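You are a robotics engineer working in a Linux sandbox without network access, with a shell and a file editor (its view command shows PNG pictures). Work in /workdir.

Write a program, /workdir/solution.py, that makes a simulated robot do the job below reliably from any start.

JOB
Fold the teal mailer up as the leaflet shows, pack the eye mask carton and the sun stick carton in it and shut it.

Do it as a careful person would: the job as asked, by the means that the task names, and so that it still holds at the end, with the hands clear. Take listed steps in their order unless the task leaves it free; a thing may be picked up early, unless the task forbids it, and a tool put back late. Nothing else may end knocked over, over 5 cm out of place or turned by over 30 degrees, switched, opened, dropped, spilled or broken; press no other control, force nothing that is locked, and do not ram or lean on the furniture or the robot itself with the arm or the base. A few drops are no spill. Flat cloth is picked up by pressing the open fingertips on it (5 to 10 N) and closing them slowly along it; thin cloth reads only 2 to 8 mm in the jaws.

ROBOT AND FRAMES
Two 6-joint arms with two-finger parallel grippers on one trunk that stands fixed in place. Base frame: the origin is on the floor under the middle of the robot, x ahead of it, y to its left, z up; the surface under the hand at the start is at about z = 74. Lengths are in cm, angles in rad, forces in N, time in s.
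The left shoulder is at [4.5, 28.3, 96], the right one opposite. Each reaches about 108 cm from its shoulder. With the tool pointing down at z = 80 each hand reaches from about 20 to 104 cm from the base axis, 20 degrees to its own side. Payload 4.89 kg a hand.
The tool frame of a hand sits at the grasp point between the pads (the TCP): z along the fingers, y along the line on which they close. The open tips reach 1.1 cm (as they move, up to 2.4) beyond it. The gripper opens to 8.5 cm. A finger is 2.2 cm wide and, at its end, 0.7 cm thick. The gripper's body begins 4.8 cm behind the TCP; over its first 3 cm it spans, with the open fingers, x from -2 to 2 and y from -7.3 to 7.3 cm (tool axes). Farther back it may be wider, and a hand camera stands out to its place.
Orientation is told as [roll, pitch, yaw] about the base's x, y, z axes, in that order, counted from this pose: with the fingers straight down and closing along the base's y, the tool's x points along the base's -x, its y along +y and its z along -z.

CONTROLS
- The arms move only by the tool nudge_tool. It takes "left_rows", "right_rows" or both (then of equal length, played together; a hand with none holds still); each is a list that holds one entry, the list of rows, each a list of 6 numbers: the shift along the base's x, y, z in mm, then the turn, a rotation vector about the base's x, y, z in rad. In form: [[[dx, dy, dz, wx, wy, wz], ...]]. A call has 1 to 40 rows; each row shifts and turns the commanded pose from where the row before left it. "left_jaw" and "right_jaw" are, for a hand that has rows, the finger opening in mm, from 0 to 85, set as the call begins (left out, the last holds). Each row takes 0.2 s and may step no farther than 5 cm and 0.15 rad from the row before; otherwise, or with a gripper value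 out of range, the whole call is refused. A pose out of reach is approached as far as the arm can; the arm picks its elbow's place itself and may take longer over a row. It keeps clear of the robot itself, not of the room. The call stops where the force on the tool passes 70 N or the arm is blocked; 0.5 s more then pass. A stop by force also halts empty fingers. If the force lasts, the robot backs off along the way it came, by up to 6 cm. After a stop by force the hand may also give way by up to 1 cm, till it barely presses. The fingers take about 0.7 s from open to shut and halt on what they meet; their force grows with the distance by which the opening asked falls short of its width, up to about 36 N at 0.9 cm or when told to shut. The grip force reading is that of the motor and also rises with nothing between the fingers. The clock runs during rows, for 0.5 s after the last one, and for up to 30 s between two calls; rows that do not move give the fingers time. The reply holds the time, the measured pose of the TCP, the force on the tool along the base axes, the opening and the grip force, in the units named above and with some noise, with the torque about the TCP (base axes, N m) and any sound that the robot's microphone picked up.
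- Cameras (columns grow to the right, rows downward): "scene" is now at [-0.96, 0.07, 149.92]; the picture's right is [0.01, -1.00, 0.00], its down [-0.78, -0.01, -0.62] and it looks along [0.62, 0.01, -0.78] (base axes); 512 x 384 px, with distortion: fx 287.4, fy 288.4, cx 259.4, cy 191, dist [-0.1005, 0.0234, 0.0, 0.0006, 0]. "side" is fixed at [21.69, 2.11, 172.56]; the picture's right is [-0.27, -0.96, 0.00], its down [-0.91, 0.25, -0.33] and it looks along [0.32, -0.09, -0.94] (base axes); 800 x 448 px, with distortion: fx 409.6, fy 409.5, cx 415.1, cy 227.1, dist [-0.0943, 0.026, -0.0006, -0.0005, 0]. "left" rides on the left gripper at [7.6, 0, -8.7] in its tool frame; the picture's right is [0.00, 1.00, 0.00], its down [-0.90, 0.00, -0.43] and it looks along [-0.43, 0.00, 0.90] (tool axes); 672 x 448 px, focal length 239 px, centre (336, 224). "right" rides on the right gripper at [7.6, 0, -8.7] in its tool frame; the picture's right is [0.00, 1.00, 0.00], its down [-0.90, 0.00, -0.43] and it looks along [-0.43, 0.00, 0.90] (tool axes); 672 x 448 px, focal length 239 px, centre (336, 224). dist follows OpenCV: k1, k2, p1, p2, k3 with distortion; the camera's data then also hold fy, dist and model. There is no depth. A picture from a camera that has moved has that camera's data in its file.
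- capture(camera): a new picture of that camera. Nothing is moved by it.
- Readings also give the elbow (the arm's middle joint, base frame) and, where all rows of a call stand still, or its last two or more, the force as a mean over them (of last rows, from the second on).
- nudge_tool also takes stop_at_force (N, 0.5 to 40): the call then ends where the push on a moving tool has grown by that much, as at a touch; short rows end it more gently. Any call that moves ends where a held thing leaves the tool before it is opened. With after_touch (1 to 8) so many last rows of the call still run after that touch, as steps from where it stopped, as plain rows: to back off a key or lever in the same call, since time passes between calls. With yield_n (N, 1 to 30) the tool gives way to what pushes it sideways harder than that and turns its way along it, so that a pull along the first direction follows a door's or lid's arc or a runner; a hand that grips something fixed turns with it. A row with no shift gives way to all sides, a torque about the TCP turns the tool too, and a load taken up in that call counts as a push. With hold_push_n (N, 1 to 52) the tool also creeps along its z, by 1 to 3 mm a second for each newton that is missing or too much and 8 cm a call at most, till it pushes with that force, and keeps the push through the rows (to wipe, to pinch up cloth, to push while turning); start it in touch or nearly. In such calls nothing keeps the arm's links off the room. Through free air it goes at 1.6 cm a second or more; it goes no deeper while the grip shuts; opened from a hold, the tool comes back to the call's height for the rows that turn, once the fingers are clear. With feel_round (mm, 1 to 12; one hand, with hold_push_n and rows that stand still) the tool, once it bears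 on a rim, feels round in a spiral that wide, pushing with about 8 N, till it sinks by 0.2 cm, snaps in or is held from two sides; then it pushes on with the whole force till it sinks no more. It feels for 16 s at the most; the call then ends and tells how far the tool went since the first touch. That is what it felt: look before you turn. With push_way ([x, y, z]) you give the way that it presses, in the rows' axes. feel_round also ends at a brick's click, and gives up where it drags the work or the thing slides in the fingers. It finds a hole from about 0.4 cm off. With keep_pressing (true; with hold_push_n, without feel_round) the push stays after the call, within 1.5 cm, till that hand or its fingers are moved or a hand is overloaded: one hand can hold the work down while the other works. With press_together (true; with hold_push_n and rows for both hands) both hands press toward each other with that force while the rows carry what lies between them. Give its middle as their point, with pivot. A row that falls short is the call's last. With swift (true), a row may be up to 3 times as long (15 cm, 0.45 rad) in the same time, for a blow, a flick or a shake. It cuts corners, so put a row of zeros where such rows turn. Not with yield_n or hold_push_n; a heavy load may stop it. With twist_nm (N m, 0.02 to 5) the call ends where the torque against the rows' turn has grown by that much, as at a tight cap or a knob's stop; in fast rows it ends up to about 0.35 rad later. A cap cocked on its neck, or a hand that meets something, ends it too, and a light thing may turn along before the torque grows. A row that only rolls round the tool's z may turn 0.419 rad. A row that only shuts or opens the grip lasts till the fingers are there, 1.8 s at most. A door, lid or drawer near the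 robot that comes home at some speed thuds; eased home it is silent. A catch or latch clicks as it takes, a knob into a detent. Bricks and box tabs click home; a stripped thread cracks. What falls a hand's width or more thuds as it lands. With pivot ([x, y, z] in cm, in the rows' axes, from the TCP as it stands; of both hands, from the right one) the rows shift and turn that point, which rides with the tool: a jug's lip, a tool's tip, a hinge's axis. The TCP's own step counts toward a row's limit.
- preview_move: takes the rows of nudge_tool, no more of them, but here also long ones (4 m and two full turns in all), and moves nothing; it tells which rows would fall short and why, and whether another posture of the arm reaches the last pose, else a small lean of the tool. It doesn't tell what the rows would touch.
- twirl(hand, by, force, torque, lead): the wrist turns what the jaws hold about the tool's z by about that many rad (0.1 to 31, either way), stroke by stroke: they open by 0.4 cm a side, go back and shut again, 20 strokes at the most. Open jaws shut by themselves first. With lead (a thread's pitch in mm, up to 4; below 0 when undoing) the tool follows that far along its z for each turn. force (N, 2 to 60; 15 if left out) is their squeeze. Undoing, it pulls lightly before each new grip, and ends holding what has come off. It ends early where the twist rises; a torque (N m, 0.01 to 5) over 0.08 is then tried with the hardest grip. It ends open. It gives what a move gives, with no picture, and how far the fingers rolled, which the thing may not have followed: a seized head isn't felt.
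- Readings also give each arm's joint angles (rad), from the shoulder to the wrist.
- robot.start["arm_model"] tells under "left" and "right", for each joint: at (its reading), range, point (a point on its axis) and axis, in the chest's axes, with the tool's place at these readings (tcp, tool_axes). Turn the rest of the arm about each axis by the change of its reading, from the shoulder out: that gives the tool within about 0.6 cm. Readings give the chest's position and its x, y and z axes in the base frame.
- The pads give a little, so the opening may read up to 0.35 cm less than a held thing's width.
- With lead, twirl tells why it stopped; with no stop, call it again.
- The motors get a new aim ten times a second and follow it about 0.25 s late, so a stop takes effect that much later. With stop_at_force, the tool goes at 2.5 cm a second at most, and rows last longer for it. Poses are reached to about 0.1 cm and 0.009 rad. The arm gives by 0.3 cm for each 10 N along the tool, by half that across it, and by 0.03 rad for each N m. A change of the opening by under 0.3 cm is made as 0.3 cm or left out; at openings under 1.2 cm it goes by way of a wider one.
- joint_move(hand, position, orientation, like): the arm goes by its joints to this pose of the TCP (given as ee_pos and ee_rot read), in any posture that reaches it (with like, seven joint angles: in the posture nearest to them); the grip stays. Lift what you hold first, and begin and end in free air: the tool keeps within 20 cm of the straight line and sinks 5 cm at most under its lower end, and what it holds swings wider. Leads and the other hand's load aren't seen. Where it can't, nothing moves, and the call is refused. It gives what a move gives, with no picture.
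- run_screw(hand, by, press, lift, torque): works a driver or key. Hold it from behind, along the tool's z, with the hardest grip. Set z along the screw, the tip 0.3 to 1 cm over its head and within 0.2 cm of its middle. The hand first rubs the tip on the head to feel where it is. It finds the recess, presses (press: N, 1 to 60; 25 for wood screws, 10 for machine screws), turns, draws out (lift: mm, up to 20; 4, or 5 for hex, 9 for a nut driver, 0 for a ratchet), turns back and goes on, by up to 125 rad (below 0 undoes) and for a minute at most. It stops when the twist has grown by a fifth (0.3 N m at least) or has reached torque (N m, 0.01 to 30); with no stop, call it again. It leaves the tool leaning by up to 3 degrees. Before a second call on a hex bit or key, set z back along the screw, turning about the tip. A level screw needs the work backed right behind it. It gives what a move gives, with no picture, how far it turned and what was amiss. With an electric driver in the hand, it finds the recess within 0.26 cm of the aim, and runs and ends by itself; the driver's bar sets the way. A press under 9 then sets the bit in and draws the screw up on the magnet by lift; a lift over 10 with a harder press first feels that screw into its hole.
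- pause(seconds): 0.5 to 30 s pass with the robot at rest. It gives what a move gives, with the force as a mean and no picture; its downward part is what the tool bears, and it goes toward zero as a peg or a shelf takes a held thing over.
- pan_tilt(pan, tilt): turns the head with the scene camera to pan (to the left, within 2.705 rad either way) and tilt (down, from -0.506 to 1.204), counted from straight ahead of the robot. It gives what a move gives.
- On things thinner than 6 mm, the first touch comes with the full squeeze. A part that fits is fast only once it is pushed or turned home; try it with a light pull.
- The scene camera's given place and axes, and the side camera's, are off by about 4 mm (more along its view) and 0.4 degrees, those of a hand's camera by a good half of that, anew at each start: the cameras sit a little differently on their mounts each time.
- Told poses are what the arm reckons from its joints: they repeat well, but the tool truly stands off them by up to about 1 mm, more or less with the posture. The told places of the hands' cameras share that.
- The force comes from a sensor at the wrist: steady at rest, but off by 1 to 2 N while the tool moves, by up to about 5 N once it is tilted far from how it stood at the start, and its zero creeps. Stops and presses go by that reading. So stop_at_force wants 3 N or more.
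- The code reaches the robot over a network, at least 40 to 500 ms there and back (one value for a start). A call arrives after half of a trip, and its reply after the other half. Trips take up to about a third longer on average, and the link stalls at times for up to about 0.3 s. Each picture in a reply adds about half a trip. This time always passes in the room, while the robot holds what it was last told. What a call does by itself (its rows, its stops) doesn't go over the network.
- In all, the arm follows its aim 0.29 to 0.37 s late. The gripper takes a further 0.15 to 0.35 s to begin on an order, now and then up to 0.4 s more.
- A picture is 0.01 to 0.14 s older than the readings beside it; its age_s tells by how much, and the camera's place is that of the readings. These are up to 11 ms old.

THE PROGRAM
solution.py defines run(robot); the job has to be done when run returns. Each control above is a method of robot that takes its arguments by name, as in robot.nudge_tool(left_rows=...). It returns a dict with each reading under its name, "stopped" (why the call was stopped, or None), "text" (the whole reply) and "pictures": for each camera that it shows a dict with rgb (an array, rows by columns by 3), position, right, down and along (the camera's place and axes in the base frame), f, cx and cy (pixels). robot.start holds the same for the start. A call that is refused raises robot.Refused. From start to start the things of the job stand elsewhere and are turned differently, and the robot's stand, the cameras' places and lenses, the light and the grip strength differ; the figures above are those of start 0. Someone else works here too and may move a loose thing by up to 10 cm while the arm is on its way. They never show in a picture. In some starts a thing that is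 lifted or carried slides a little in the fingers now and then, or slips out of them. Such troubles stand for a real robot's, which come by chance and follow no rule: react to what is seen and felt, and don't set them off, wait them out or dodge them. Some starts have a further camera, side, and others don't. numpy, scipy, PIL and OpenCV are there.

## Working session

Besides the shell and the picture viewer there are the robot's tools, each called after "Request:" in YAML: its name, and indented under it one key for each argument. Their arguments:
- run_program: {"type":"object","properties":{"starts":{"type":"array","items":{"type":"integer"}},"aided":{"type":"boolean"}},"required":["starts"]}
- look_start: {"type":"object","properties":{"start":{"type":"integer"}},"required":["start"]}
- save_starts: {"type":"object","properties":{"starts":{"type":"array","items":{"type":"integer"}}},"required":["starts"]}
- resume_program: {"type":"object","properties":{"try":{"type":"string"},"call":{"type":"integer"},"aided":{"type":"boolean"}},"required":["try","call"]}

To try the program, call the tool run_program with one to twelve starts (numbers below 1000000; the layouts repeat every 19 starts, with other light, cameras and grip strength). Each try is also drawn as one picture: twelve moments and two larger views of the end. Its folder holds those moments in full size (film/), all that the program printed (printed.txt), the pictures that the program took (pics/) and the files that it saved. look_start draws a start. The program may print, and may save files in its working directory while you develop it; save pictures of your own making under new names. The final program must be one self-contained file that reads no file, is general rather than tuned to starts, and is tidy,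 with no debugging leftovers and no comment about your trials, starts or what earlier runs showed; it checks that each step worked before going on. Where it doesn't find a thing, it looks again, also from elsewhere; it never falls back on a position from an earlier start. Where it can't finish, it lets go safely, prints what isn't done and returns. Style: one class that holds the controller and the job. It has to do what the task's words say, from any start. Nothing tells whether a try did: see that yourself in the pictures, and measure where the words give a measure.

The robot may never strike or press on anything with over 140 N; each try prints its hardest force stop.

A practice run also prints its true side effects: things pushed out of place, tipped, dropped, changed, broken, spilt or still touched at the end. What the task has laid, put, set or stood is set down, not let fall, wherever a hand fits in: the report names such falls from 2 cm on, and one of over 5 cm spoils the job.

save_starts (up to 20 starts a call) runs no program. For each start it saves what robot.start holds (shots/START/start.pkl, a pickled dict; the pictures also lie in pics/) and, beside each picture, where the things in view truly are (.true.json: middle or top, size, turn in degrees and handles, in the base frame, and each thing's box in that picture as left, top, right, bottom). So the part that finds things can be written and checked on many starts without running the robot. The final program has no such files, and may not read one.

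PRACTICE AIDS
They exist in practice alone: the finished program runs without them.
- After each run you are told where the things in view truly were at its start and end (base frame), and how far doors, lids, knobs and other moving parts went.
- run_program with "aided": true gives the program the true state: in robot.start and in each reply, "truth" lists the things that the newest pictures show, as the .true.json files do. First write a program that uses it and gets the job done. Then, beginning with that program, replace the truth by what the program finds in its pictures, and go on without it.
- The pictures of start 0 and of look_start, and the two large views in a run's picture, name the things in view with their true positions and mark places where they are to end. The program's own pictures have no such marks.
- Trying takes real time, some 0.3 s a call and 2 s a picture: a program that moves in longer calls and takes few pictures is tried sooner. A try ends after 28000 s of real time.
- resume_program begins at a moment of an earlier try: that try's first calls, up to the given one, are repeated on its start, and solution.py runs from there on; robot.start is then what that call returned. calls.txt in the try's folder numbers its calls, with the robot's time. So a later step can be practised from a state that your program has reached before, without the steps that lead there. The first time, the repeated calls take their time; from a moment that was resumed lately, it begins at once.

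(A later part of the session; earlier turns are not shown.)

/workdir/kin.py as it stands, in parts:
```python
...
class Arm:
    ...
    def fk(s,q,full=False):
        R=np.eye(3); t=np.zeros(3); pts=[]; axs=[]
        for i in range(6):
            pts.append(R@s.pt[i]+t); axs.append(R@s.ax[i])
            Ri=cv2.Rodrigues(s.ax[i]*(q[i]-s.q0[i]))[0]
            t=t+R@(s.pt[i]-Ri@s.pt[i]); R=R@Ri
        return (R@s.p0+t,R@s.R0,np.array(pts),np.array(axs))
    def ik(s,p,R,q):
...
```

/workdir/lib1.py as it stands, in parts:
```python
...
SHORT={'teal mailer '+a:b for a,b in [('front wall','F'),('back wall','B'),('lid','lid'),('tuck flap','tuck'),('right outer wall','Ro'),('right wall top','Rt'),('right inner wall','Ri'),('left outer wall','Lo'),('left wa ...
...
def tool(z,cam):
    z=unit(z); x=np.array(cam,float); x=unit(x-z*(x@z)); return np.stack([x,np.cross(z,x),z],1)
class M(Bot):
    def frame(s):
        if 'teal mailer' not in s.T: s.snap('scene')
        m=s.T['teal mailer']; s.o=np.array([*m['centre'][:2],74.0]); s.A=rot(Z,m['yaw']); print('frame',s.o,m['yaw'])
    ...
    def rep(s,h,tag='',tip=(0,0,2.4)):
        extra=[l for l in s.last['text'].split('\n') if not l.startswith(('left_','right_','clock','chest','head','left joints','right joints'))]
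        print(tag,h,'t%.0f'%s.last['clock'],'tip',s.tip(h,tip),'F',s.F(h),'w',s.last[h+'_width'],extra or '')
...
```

```bash
cd /workdir
cat > lsim.py <<'E'
"""Rough local model of the mailer and two floating grippers, with a mock of the robot's calls."""
import mujoco, pickle, math, time, json, glob
import numpy as np, cv2
from scipy.spatial.transform import Rotation as Rot
from kin import Arm
R0=np.diag([-1.,1,-1])
class Refused(Exception): pass
def f(v): return ' '.join('%.5f'%(x/100) for x in np.ravel(v))
class Sim:
    Refused=Refused
    def __init__(s,start=14,pose=None,mu=.36,creep=1.,cartons=None,wedge=True):
        st=pickle.load(open(f'/workdir/shots/{start}/start.pkl','rb')); T={}
        for fn in glob.glob(f'/workdir/shots/{start}/pics/*.true.json'):
            for t in json.load(open(fn))['things']: T[t['name']]=t
        s.edge={0:38,1:48,2:43,3:38,4:48,5:53,6:48,7:48,8:43,9:58,10:43,11:38,12:53,13:38,14:43,15:53,16:53,17:53,18:48}[start]
        s.ball=np.array(T['pink rugby ball']['centre']) if 'pink rugby ball' in T else np.array([s.edge+34.5,32,79.6])
        pose=pose or (*T['teal mailer']['centre'][:2],T['teal mailer']['yaw'])
        s.meshes=[]; s.crease={}; s.creep=creep
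        CARD=f'priority="2" friction="{mu} .001 .0001" contype="1" conaffinity="7" rgba=".2 .65 .6 1" density="170"'
        def mesh(pts,attr,name=''):
            n='m%d'%len(s.meshes); s.meshes.append(f'<mesh name="{n}" vertex="{f(pts)}"/>')
            return f'<geom type="mesh" mesh="{n}" {attr} '+(f'name="{name}"' if name else '')+'/>'
        def slab(poly,attr=CARD): return mesh([(x,y,z) for x,y in poly for z in (-.15,.15)],attr)
        def rect(x0,x1,y0,y1,attr=CARD): return f'<geom type="box" pos="{f([(x0+x1)/2,(y0+y1)/2,0])}" size="{f([abs(x1-x0)/2,abs(y1-y0)/2,.15])}" {attr}/>'
        def panel(name,piv,ax,w,geo,kids=''):
            s.crease[name]=w
            return f'<body name="{name}"><joint name="{name}" pos="{f([*piv,0])}" axis="{ax[0]} {ax[1]} 0" range="-100 139" armature="2e-5" damping="{w*2e-4}" frictionloss="{w*7e-4}" solreflimit=".004 1" solimplimit=".95 .99 .001" solimpfriction=".999 .999 .001" solreffriction=".004 1"/>{geo}{kids}</body>'
        def ear(n,sx,sy): return panel(n,(8.98*sx,0),(0,-sx),5.3,slab([(x*sx,y*sy) for x,y in [(9,5.3),(13.2,5.3),(13.5,5.6),(13.5,9),(11,10.55),(9,10.65)]]))
        def wing(n,sx): return panel(n,(8.2*sx,0),(0,-sx),8.5,slab([(x*sx,y) for x,y in [(8.22,11.15),(10,11.65),(12,13.5),(13.2,15.2),(13.2,17.5),(11.5,18.8),(8.22,19.7)]]))
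        def side(n,sx):
            inner=panel(n+'i',(15.9*sx,0),(0,-sx),9.3,slab([(15.9*sx,4.6),(15.9*sx,-4.6),(21.62*sx,4.35),(21.62*sx,-4.35)])+rect(21.6*sx,21.87*sx,-.8,.8,CARD.replace('.2 .65 .6','1 1 1')))
            return panel(n+'o',(9.32*sx,0),(0,-sx),10,rect(9.32*sx,15.23*sx,-5.05,5.05),panel(n+'t',(15.23*sx,0),(0,-sx),9.3,rect(15.23*sx,15.9*sx,-4.65,4.65),inner))
        base=rect(-8.42,8.42,-4.9,4.9)+''.join(rect(8.42*k,9.3*k,1.1*j,4.9*j) for k in(1,-1) for j in(1,-1))+''.join(rect(8.95*k,9.3*k,-1.1,1.1) for k in (1,-1))
        front=panel('F',(0,-4.9),(-1,0),18,rect(-9,-1.1,-4.9,-10.82)+rect(1.1,9,-4.9,-10.82)+rect(-1.1,1.1,-4.9,-9.8),ear('RFe',1,-1)+ear('LFe',-1,-1))
        tuck=panel('tuck',(0,20.27),(1,0),15.6,slab([(x*k,y) for k in(1,-1) for x,y in [(7.8,20.27),(7.8,23.5),(7.2,24.9),(5.8,25.52)]]))
        lid=panel('lid',(0,10.82),(1,0),16.4,rect(-8.2,8.2,10.82,20.27),tuck+wing('Rw',1)+wing('Lw',-1))
        back=panel('B',(0,4.9),(1,0),18,rect(-9,9,4.9,10.82),lid+ear('RBe',1,1)+ear('LBe',-1,1))
        box=f'<body name="base" pos="{f([pose[0],pose[1],74.15])}" euler="0 0 {pose[2]}"><freejoint/>{base}{front}{back}{side("R",1)}{side("L",-1)}</body>'
        hands=''; eq=''; act=''
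        for h,ct,ca in (('left',2,5),('right',4,3)):
            G=f'friction=".9 .005 .0001" contype="{ct}" conaffinity="{ca}" rgba=".3 .3 .33 1" density="300"'
            def bx(c,sz,n,e='0 0 0'): return f'<geom name="{h}_{n}" type="box" pos="{f(c)}" size="{f(sz)}" euler="{e}" {G}/>'
            g=bx((0,0,-6.5),(2,2.2,1.7),'palm')+mesh([(x*i,y*j,z) for x,y,z in[(2,3,-6),(2,4.2,-8.4),(3.7,2,-8.6),(2,3.7,-11),(3.7,2,-11)] for i in(1,-1) for j in(1,-1)],G,h+'_body')
            g+=f'<geom name="{h}_neck" type="cylinder" pos="{f([0,0,-15])}" size=".039 .05" {G}/>'+bx((8.1,0,-9.7),(1.4,1.6,1.6),'cam','0 -25.5 0')+bx((5,0,-11.3),(2,1,.4),'arm','0 -25.5 0')+bx((-4.2,0,-9.6),(1.2,1.6,2.1),'box')
            for k,n in ((1,'a'),(-1,'b')):
                def uv(u,v): return (k*(4.25+u-5.02),1.1-v+3.36)
                pts=lambda L,w:[(x,*uv(u,v)) for u,v in L for x in(w,-w)]
                backp=pts([(.65,.5),(1.3,.8),(1.3,3.9),(.65,3.9)],1.0); knuck=pts([(.1,3.9),(1.5,3.9),(3,4.6),(3.1,5.4),(.3,5.1)],1.35)
                fol=mesh(backp+knuck,G,f'{h}_{n}knuck') if wedge else mesh(backp,G,f'{h}_{n}back')+mesh(knuck,G,f'{h}_{n}knuck')
                y,z=uv(.34,1.875); fol+=bx((0,y,z),(1.1,.34,1.875),n+'pad').replace('.3 .3 .33','.7 .7 .7')
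                y,z=uv(2.57,5.1)
                fol+=f'<body pos="{f([0,y,z])}"><joint name="{h}{n}3" axis="{k} 0 0" armature=".001"/>{bx((0,-k*.3,-2.5),(.9,.6,2.9),n+"coupler",f"{-k*7.4} 0 0")}</body>'
                g+=f'<body pos="{f([0,k*1.32,-7.76])}" gravcomp="1"><joint name="{h}{n}1" axis="{k} 0 0" armature=".004" damping=".6"/>{bx((0,k*1.85,2.2),(1.9,.6,2.9),n+"link",f"{-k*40} 0 0")}<body pos="{f([0,k*3.7,4.4])}"><joint name="{h}{n}2" axis="{k} 0 0" armature=".001"/>{fol}</body></body>'
                eq+=f'<joint joint1="{h}{n}2" joint2="{h}{n}1" polycoef="0 -1 0 0 0"/><joint joint1="{h}{n}3" joint2="{h}{n}1" polycoef="0 1.0 0 0 0"/>'
            eq+=f'<joint joint1="{h}b1" joint2="{h}a1"/>'
            act+=f'<position name="{h}" joint="{h}a1" kp="50" forcerange="-3.8 3.8"/>'
            hands+=f'<body name="{h}" gravcomp="1"><freejoint name="{h}"/><inertial pos="0 0 0" mass="3" diaginertia=".03 .03 .03"/>{g}</body>'
        cs=''
        for i,(n,sz,col) in enumerate((('eye mask carton',(5.75,2.6,.9),'.6 .9 .6'),('sun stick carton',(4.75,1.5,.9),'1 .6 .2'))):
            p=cartons[i] if cartons else (*T[n]['centre'][:2],T[n]['yaw'])
            cs+=f'<body name="{n}" pos="{f([p[0],p[1],74.9])}" euler="0 0 {p[2]}"><freejoint/><geom type="box" size="{f(sz)}" mass=".04" priority="1" friction=".6" condim="4" contype="1" conaffinity="7" rgba="{col} 1"/></body>'
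        xml=f'''<mujoco><option timestep=".001" integrator="implicitfast" cone="elliptic" impratio="10"/>
<default><geom solref=".004 1" solimp=".98 .998 .0005"/><equality solref=".003 1" solimp=".99 .999 .001"/></default><asset>{"".join(s.meshes)}</asset><worldbody>
<geom name="table" type="box" pos="{f([s.edge+35,0,73])}" size=".35 .65 .01" conaffinity="7" rgba=".75 .6 .45 1"/>
<geom name="ball" type="ellipsoid" pos="{f(s.ball)}" size=".052 .088 .052" conaffinity="7" rgba=".9 .1 .4 1"/>
<geom name="stand" type="box" pos="{f([s.ball[0],s.ball[1],74.4])}" size=".08 .115 .005" conaffinity="7" rgba=".1 .1 .4 1"/>
<geom name="leaflet" type="box" pos="{f([s.edge+55,0,87.3])}" euler="0 30 0" size=".003 .22 .155" conaffinity="7" rgba="1 1 1 1"/>
{box}{hands}{cs}</worldbody><equality>{eq}</equality><actuator>{act}</actuator></mujoco>'''
        s.m=m=mujoco.MjModel.from_xml_string(xml); s.d=d=mujoco.MjData(m)
        s.names=list(s.crease); s.jid=np.array([m.joint(n).id for n in s.names]); s.qa=m.jnt_qposadr[s.jid]; s.w=np.array([s.crease[n] for n in s.names])
        s.rest=np.zeros(len(s.w)); s.peak=np.zeros(len(s.w))
        s.arm={h:Arm(st['arm_model'][h]) for h in('left','right')}; s.q={h:s.arm[h].q0.copy() for h in s.arm}
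        s.cmd={}; s.jaw={}; s.force={}; s.aim={}
        for h in s.arm:
            s.cmd[h]=(np.array(st[h+'_ee_pos']),R0.copy()); s.jaw[h]=85; s.aim[h]=0.; a=m.joint(h).qposadr[0]
            d.qpos[a:a+3]=s.cmd[h][0]/100; d.qpos[a+3:a+7]=(0,0,1,0); s.force[h]=np.zeros(3); k=m.joint(h).dofadr[0]
            m.dof_damping[k:k+3]=120; m.dof_damping[k+3:k+6]=2.5
        s.st=st; s.touch={}; s.warn={}; s.film=[]; mujoco.mj_forward(m,d); s.start=s.reply(); s.start['arm_model']=st['arm_model']; s.start['pictures']={}
    def state(s): return pickle.dumps((s.d.qpos.copy(),s.d.qvel.copy(),s.d.time,s.rest,s.peak,s.q,s.cmd,s.jaw,s.aim))
    def load(s,b):
        qp,qv,s.d.time,s.rest,s.peak,s.q,s.cmd,s.jaw,s.aim=pickle.loads(b); s.d.qpos[:]=qp; s.d.qvel[:]=qv; mujoco.mj_forward(s.m,s.d); s.tick(); s.start=s.reply(); s.start['arm_model']=s.st['arm_model']; s.start['pictures']={}
    def pose(s,h): b=s.d.body(h); return b.xpos*100,b.xmat.reshape(3,3).copy()
    def tick(s):
        m,d=s.m,s.d; th=np.degrees(d.qpos[s.qa]); s.peak=np.maximum(s.peak,th)
        s.rest=np.maximum(s.rest,np.where(th>=s.peak-.5,.52*(th-9)+np.clip(th-100,0,40)*.08,-99))
        s.rest+=np.maximum(0,.60*th-s.rest)*(th>25)*.01/15*s.creep
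        Mx=s.w*np.interp(s.peak,[0,13,90,140],[.011,.011,.008,.008]); el=np.maximum(13,s.peak-.52*(s.peak-9))
        s.rest=np.minimum(s.rest,th+el*.8)
        m.jnt_stiffness[s.jid]=Mx/np.radians(el); m.qpos_spring[s.qa]=np.radians(s.rest)
        for h in s.arm:
            t=math.atan2(3.7,4.4)-math.asin((s.jaw[h]/20-.55-(.3 if s.jaw[h]==0 else 0))/5.75); s.aim[h]+=np.clip(t-s.aim[h],-.012,.012); d.actuator(h).ctrl=s.aim[h]
        for i in range(5):
            for h in s.arm:
                p,R=s.pose(h); F=(s.cmd[h][0]-p)*np.array([18,18,26]); W=cv2.Rodrigues(s.cmd[h][1]@R.T)[0][:,0]*33
                d.body(h).xfrc_applied=np.r_[F,W]; s.force[h]=-F
            mujoco.mj_step(m,d,2)
        if round(d.time*100)%5==0:
            F=np.zeros(6)
            for i in range(d.ncon):
                c=d.contact[i]; n=[m.geom(g).name or m.body(m.geom_bodyid[g]).name for g in (c.geom1,c.geom2)]
                if any(k.startswith(('left_','right_')) for k in n) or 'stand' in n or 'leaflet' in n:
                    mujoco.mj_contactForce(m,d,i,F); k='~'.join(sorted(n))
                    if F[0]>.02: s.touch[k]=max(s.touch.get(k,0),F[0])
    def links(s,h):
        p,R,P,A=s.arm[h].fk(s.q[h]); z=R[:,2]; a=A[1]*np.sign(A[1]@(P[1]-P[0]))
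        el=P[2]+a*((P[1]-P[2])@a)
        return [(P[1],el,6),(el,P[2],6.3),(P[2],P[3],4.5),(P[3]-a*4,P[4],4.2),(P[4]-(p-z*24.2-P[4])*.5,p-z*24.2,4.2),(p-z*28,p-z*10,4.2)]
    def check(s):
        L={h:s.links(h) for h in s.arm}; t=np.linspace(0,1,9)[:,None]
        S={h:(np.vstack([a+(b-a)*t for a,b,r in L[h]]),np.repeat([r for a,b,r in L[h]],9)) for h in L}
        def put(k,v,lim):
            if v<lim: s.warn[k]=min(s.warn.get(k,99),v)
        put('arms',(np.linalg.norm(S['left'][0][:,None]-S['right'][0],axis=2)-S['left'][1][:,None]-S['right'][1]).min(),3)
        for h,(P,r) in S.items():
            q=P-s.ball; q[:,1]=np.maximum(0,abs(q[:,1])-3.6); put(h+' ball',(np.linalg.norm(q,axis=1)-r-5.2).min(),3)
            put(h+' table',(P[:,2]-74-r).min(),1.5)
            put(h+' bar',(np.hypot(np.maximum(0,P[18:,0]-18),np.maximum(0,P[18:,2]-81))-r[18:]).min(),3)
            put(h+' leaflet',((s.edge+47+(np.minimum(P[:,2],101)-74)*.58-P[:,0])*.87+np.maximum(0,P[:,2]-101)-r).min(),3)
            a=s.arm[h]; put(h+' joint%d'%np.argmin(np.minimum(s.q[h]-a.rng[:,0],a.rng[:,1]-s.q[h])),np.minimum(s.q[h]-a.rng[:,0],a.rng[:,1]-s.q[h]).min(),.12)
            put(h+' wrist',abs(math.sin(s.q[h][4])),.25)
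    def nudge_tool(s,left_rows=None,right_rows=None,left_jaw=None,right_jaw=None,stop_at_force=None,**kw):
        rows={h:np.array(r[0],float) for h,r in(('left',left_rows),('right',right_rows)) if r}
        for h,j in(('left',left_jaw),('right',right_jaw)):
            if j is not None:
                if h not in rows or not 0<=j<=85: raise Refused('jaw')
                s.jaw[h]=j
        n={len(r) for r in rows.values()}; assert len(n)==1 and max(n)<=40
        for r in rows.values(): assert np.linalg.norm(r[:,:3],axis=1).max()<=50.01 and np.linalg.norm(r[:,3:],axis=1).max()<=.1501
        stop=None; f0=dict(s.force)
        for i in range(n.pop()):
            k=20 if not stop_at_force else max(20,int(max(np.linalg.norm(r[i,:3]) for r in rows.values())*4))
            for j in range(k):
                for h,r in rows.items(): s.cmd[h]=(s.cmd[h][0]+r[i,:3]/10/k,cv2.Rodrigues(r[i,3:]/k)[0]@s.cmd[h][1])
                s.tick()
                for h,r in rows.items():
                    F=s.force[h]+r[i,:3]/10/k*120
                    if np.linalg.norm(F)>70 or stop_at_force and np.linalg.norm(F-f0[h])>stop_at_force: stop='force'
                if stop: break
            for h in rows:
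                s.q[h],ok=s.arm[h].ik(*s.cmd[h],s.q[h])
                if not ok: s.warn[h+' reach']=0
            s.check()
            if stop:
                for h in rows: s.cmd[h]=s.pose(h)
                break
        for j in range(50): s.tick()
        return s.reply(stop)
    def pause(s,seconds):
        for j in range(int(seconds*100)): s.tick()
        return s.reply()
    def pan_tilt(s,**k): return s.reply()
    def capture(s,camera): return dict(truth=s.truth(),pictures={},text='',stopped=None)
    def angles(s): return dict(zip(s.names,np.degrees(s.d.qpos[s.qa])))
    def truth(s):
        from lib1 import SHORT
        out=[]; A=s.angles()
        for n,b in(('teal mailer','base'),('eye mask carton',)*2,('sun stick carton',)*2):
            R=s.d.body(b).xmat.reshape(3,3); out.append(dict(name=n,centre=list((s.d.body(b).xpos*100).round(2)),yaw=round(math.degrees(math.atan2(R[1,0],R[0,0])),1),tilt=round(math.degrees(math.acos(min(1,R[2,2]))))))
        return out+[dict(name=k,now=A[v]) for k,v in SHORT.items()]
    def reply(s,stop=None):
        r=dict(clock=s.d.time,stopped=stop,text='',truth=s.truth(),pictures={})
        for h in s.arm:
            p,R=s.pose(h); r[h+'_ee_pos']=list(p); r[h+'_ee_rot']=list(Rot.from_matrix(R@R0.T).as_euler('xyz')); r[h+'_force']=list(s.force[h])
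            r[h+'_width']=round(max(0,2*(5.75*math.sin(math.atan2(3.7,4.4)-s.d.joint(h+'a1').qpos[0])+.55)),2); r[h+'_grip_force']=abs(s.d.actuator(h).force[0])*9.5
            q=s.q[h]; r[h+'_joint angles']=[q[0],q[1],0,*q[2:]]
        return r
    def report(s,tag=''):
        b=s.truth()[0]
        print('##',tag,'t%.0f'%s.d.time,'(%.1f %.1f %.1f) %.1f/%d'%(*b['centre'],b['yaw'],b['tilt']),' '.join('%s=%.0f'%kv for kv in s.angles().items() if abs(kv[1])>1.5),'|',' '.join('%s:%.1f'%(k.replace('left_','l.').replace('right_','r.'),v) for k,v in s.touch.items()),'|',' '.join('!%s %.2f'%kv for kv in s.warn.items()))
        s.touch={}; s.warn={}
    def render(s,az=-120,el=25,at=(0,0,6),span=34,W=400,H=300,tag=''):
        b=s.d.body('base'); yaw=math.atan2(b.xmat[3],b.xmat[0]); A=Rot.from_euler('z',yaw).as_matrix()
        c=np.array([b.xpos[0],b.xpos[1],.74])+A@np.array(at)/100; a,e=math.radians(az),math.radians(el)
        v=A@np.array([math.cos(a)*math.cos(e),math.sin(a)*math.cos(e),math.sin(e)]); rt=np.cross([0,0,1],v); rt/=np.linalg.norm(rt); up=np.cross(v,rt)
        xs=(np.arange(W)-W/2)*span/100/W; ys=(H/2-np.arange(H))*span/100/W
        D=(xs[None,:,None]*rt+ys[:,None,None]*up-v*.42).reshape(-1,3); D/=np.linalg.norm(D,axis=1)[:,None]
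        gid=np.zeros(W*H,np.int32); dist=np.zeros(W*H); N=np.zeros(W*H*3)
        mujoco.mj_multiRay(s.m,s.d,c+v*.42,D.ravel(),None,1,-1,gid,dist,N,W*H,3.)
        N=N.reshape(-1,3); L=v*.6+np.array([0,0,.6])+rt*.4; sh=.45+.55*np.abs(N@L)/np.linalg.norm(L)
        im=np.where(gid[:,None]>=0,s.m.geom_rgba[gid,:3]*sh[:,None],.85).reshape(H,W,3); g=np.where(gid>=0,s.m.geom_bodyid[gid],-1).reshape(H,W)
        im[1:][g[1:]!=g[:-1]]*=.45; im[:,1:][g[:,1:]!=g[:,:-1]]*=.45
        im=(im*255).astype(np.uint8)[:,:,::-1].copy(); cv2.putText(im,str(tag),(4,14),0,.45,(0,0,200),1); s.film.append(im); return im
    def save(s,fn='/workdir/v/l.png',cols=4):
        F=s.film+[np.zeros_like(s.film[0])]*(-len(s.film)%cols); cv2.imwrite(fn,np.vstack([np.hstack(F[i:i+cols]) for i in range(0,len(F),cols)])); s.film=[]
E
cat > t1.py <<'E'
from lsim import *; from lib1 import *
r=Sim(14); b=M(r); b.frame(); t=time.time()
RL=tool([.6,0,-1],-Y)
b.go('left',b.P([3,0,2],RL),b.P([3,0,.8],RL),b.P([3,0,-.6],RL),jaw=0); b.rep('left','held')
RR=tool(-Z,X); u=X; L=12.4; p=np.array([22.5,2.5,.05])
b.go('right',b.P([23.3,2.5,8],RR),b.P([23.3,2.5,.05],RR),jaw=0); b.go('right',b.P(p,RR)); b.rep('right')
for a in (1,2,4,7,10,15,20):
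    b.go('right',b.P(p+u*L*(math.cos(math.radians(a))-1)+Z*L*math.sin(math.radians(a)),RR)); b.rep('right',a); r.report()
    if a==7: r.render(-90,10,at=(12,0,8),span=40);r.render(-30,20,at=(12,0,8),span=40)
b.go('right',b.P([23,0,10],RR),jaw=85); r.render(0,5,at=(23,0,15),span=30); print(b.last['right_width'])
print(r.d.time,time.time()-t); r.save(cols=3)
E
python3 t1.py
```

```text
frame [59.4  0.8 74. ] -94.0
held left t3 tip [ 2.97 -0.    0.45] F [-0.75 -0.01 27.15] w 0 ['']
 right t7 tip [22.7   2.5   0.04] F [ 3.58  0.04 -0.18] w 0 ['']
1 right t8 tip [22.71  2.5   0.26] F [ 3.63  0.03 -0.26] w 0 ['']
##  t8 (59.4 0.8 74.2) -94.0/0  | base~l.apad:8.4 base~l.bpad:5.8 Ri~r.apad:1.9 Ri~r.bpad:1.9 | 
2 right t8 tip [22.7   2.5   0.47] F [ 3.65  0.04 -0.23] w 0 ['']
##  t8 (59.4 0.8 74.2) -94.0/0  | base~l.apad:7.9 base~l.bpad:5.8 Ri~r.apad:0.9 Ri~r.bpad:0.9 | 
4 right t9 tip [22.68  2.5   0.91] F [ 3.65  0.04 -0.16] w 0 ['']
##  t9 (59.4 0.8 74.2) -94.0/0 Rt=2 Ro=2 | base~l.apad:7.9 base~l.bpad:5.8 Ri~r.apad:0.9 Ri~r.bpad:0.9 | 
7 right t10 tip [22.61  2.5   1.56] F [ 3.54  0.04 -0.09] w 0 ['']
##  t10 (59.4 0.8 74.2) -94.0/0 Ri=3 Rt=3 Ro=4 | base~l.apad:7.9 base~l.bpad:5.8 Ri~r.apad:0.9 Ri~r.bpad:0.9 | 
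10 right t10 tip [22.5  2.5  2.2] F [ 3.3   0.04 -0.05] w 0 ['']
##  t10 (59.4 0.8 74.2) -94.0/0 Ri=4 Rt=5 Ro=6 | base~l.apad:7.9 base~l.bpad:5.8 Ri~r.apad:0.8 Ri~r.bpad:0.8 | 
15 right t11 tip [22.08  2.5   3.25] F [ 0.    0.   -0.24] w 0 ['']
##  t11 (59.4 0.8 74.2) -94.0/0  | base~l.apad:8.0 base~l.bpad:5.8 Ri~r.apad:0.8 Ri~r.bpad:0.8 | 
20 right t12 tip [21.75  2.5   4.28] F [ 0.   -0.   -0.24] w 0 ['']
##  t12 (59.4 0.8 74.2) -94.0/0  | base~l.apad:7.9 base~l.bpad:5.8 | 
8.5
12.6999999999984 2.5506813526153564
```

```bash
cd /workdir; ls; echo ------; cat lib0.py; echo ------; cat lib1.py
```

```text
__pycache__
kin.py
lib0.py
lib1.py
lsim.py
mont.py
pics
runs
shots
solution.py
start0
t1.py
tab.py
v
vis.py
------
import math, time
import numpy as np
import cv2
from scipy.spatial.transform import Rotation as Rot, Slerp
np.set_printoptions(precision=2, suppress=True, linewidth=200)
R0 = np.diag([-1., 1., -1.])
def rot(ax, deg):
    ax = np.array(ax, float)
    return Rot.from_rotvec(ax / np.linalg.norm(ax) * math.radians(deg)).as_matrix()
X, Y, Z = np.eye(3)
class Bot:
    def __init__(s, robot):
        s.r = robot; s.last = robot.start
        s.cmd = {h: s.pose(h) for h in ('left', 'right')}
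        s.T = {}
        s.note(robot.start)
    def note(s, rep):
        if "left_ee_pos" in rep: s.last = rep
        t = rep.get('truth')
        if t:
            if isinstance(t, dict): t = t.get('things', t)
            for k in t: s.T[k['name']] = k
        return rep
    def pose(s, h):
        return np.array(s.last[h + '_ee_pos'], float), Rot.from_euler('xyz', s.last[h + '_ee_rot']).as_matrix() @ R0
    def rows(s, h, path, step=4.5, turn=0.14):
        p, R = s.cmd[h]; out = []
        for q, Q in path:
            q = np.array(q, float); Q = R if Q is None else Q
            w = Rot.from_matrix(Q @ R.T).as_rotvec()
            n = max(1, math.ceil(max(np.linalg.norm(q - p) / step, np.linalg.norm(w) / turn)))
            out += [list(map(float, np.r_[(q - p) * 10 / n, w / n]))] * n
            p, R = q, Q
        return out, (p, R)
    def go(s, h, *path, jaw=None, step=4.5, turn=0.14, **kw):
        rows, end = s.rows(h, path, step, turn)
        for i in range(0, len(rows), 40):
            a = {h + '_rows': [rows[i:i + 40]]}
            if jaw is not None: a[h + '_jaw'] = jaw
            rep = s.note(s.r.nudge_tool(**a, **kw))
            if 'out of reach' in rep['text']:
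                print([l for l in rep['text'].split('\n') if 'out of reach' in l]); s.cmd[h] = s.pose(h); return rep
            if rep['stopped']:
                print('stopped', rep['stopped']); s.cmd[h] = s.pose(h); return rep
        s.cmd[h] = end
        return rep
    def snap(s, cam):
        return s.note(s.r.capture(camera=cam))
------
from lib0 import *
SHORT={'teal mailer '+a:b for a,b in [('front wall','F'),('back wall','B'),('lid','lid'),('tuck flap','tuck'),('right outer wall','Ro'),('right wall top','Rt'),('right inner wall','Ri'),('left outer wall','Lo'),('left wall top','Lt'),('left inner wall','Li'),('right front ear','RFe'),('left front ear','LFe'),('right back ear','RBe'),('left back ear','LBe'),('right lid wing','Rw'),('left lid wing','Lw')]}
def unit(v): v=np.array(v,float); return v/np.linalg.norm(v)
def tool(z,cam):
    z=unit(z); x=np.array(cam,float); x=unit(x-z*(x@z)); return np.stack([x,np.cross(z,x),z],1)
class M(Bot):
    def frame(s):
        if 'teal mailer' not in s.T: s.snap('scene')
        m=s.T['teal mailer']; s.o=np.array([*m['centre'][:2],74.0]); s.A=rot(Z,m['yaw']); print('frame',s.o,m['yaw'])
    def P(s,p,R,tip=(0,0,2.4)):
        return s.o+s.A@(np.array(p,float)-R@np.array(tip)), s.A@R
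    def tip(s,h,tip=(0,0,2.4)):
        p,R=s.pose(h); return s.A.T@(p+R@np.array(tip)-s.o)
    def F(s,h):
        return s.A.T@np.array(s.last.get(h+'_mean force',s.last[h+'_force']))
    def rep(s,h,tag='',tip=(0,0,2.4)):
        extra=[l for l in s.last['text'].split('\n') if not l.startswith(('left_','right_','clock','chest','head','left joints','right joints'))]
        print(tag,h,'t%.0f'%s.last['clock'],'tip',s.tip(h,tip),'F',s.F(h),'w',s.last[h+'_width'],extra or '')
    def ang(s,tag='',cams=('side',)):
        T={}
        for c in cams:
            r=s.snap(c)
            for k in r.get('truth',[]): T[k['name']]=k
        m=T.get('teal mailer',{})
        print('  >>',tag,'t%.0f'%s.last['clock'],m.get('centre'),m.get('yaw'),m.get('tilt'),' '.join('%s=%.0f'%(v,T[k]['now']) for k,v in SHORT.items() if k in T))
    def still(s,h,n=2,**kw):
        return s.note(s.r.nudge_tool(**{h+'_rows':[[[0]*6]*n]},**kw))
    def press(s,h,f,n=4,**kw):
        r=s.still(h,n,hold_push_n=f,**kw); s.cmd[h]=s.pose(h); return r
```

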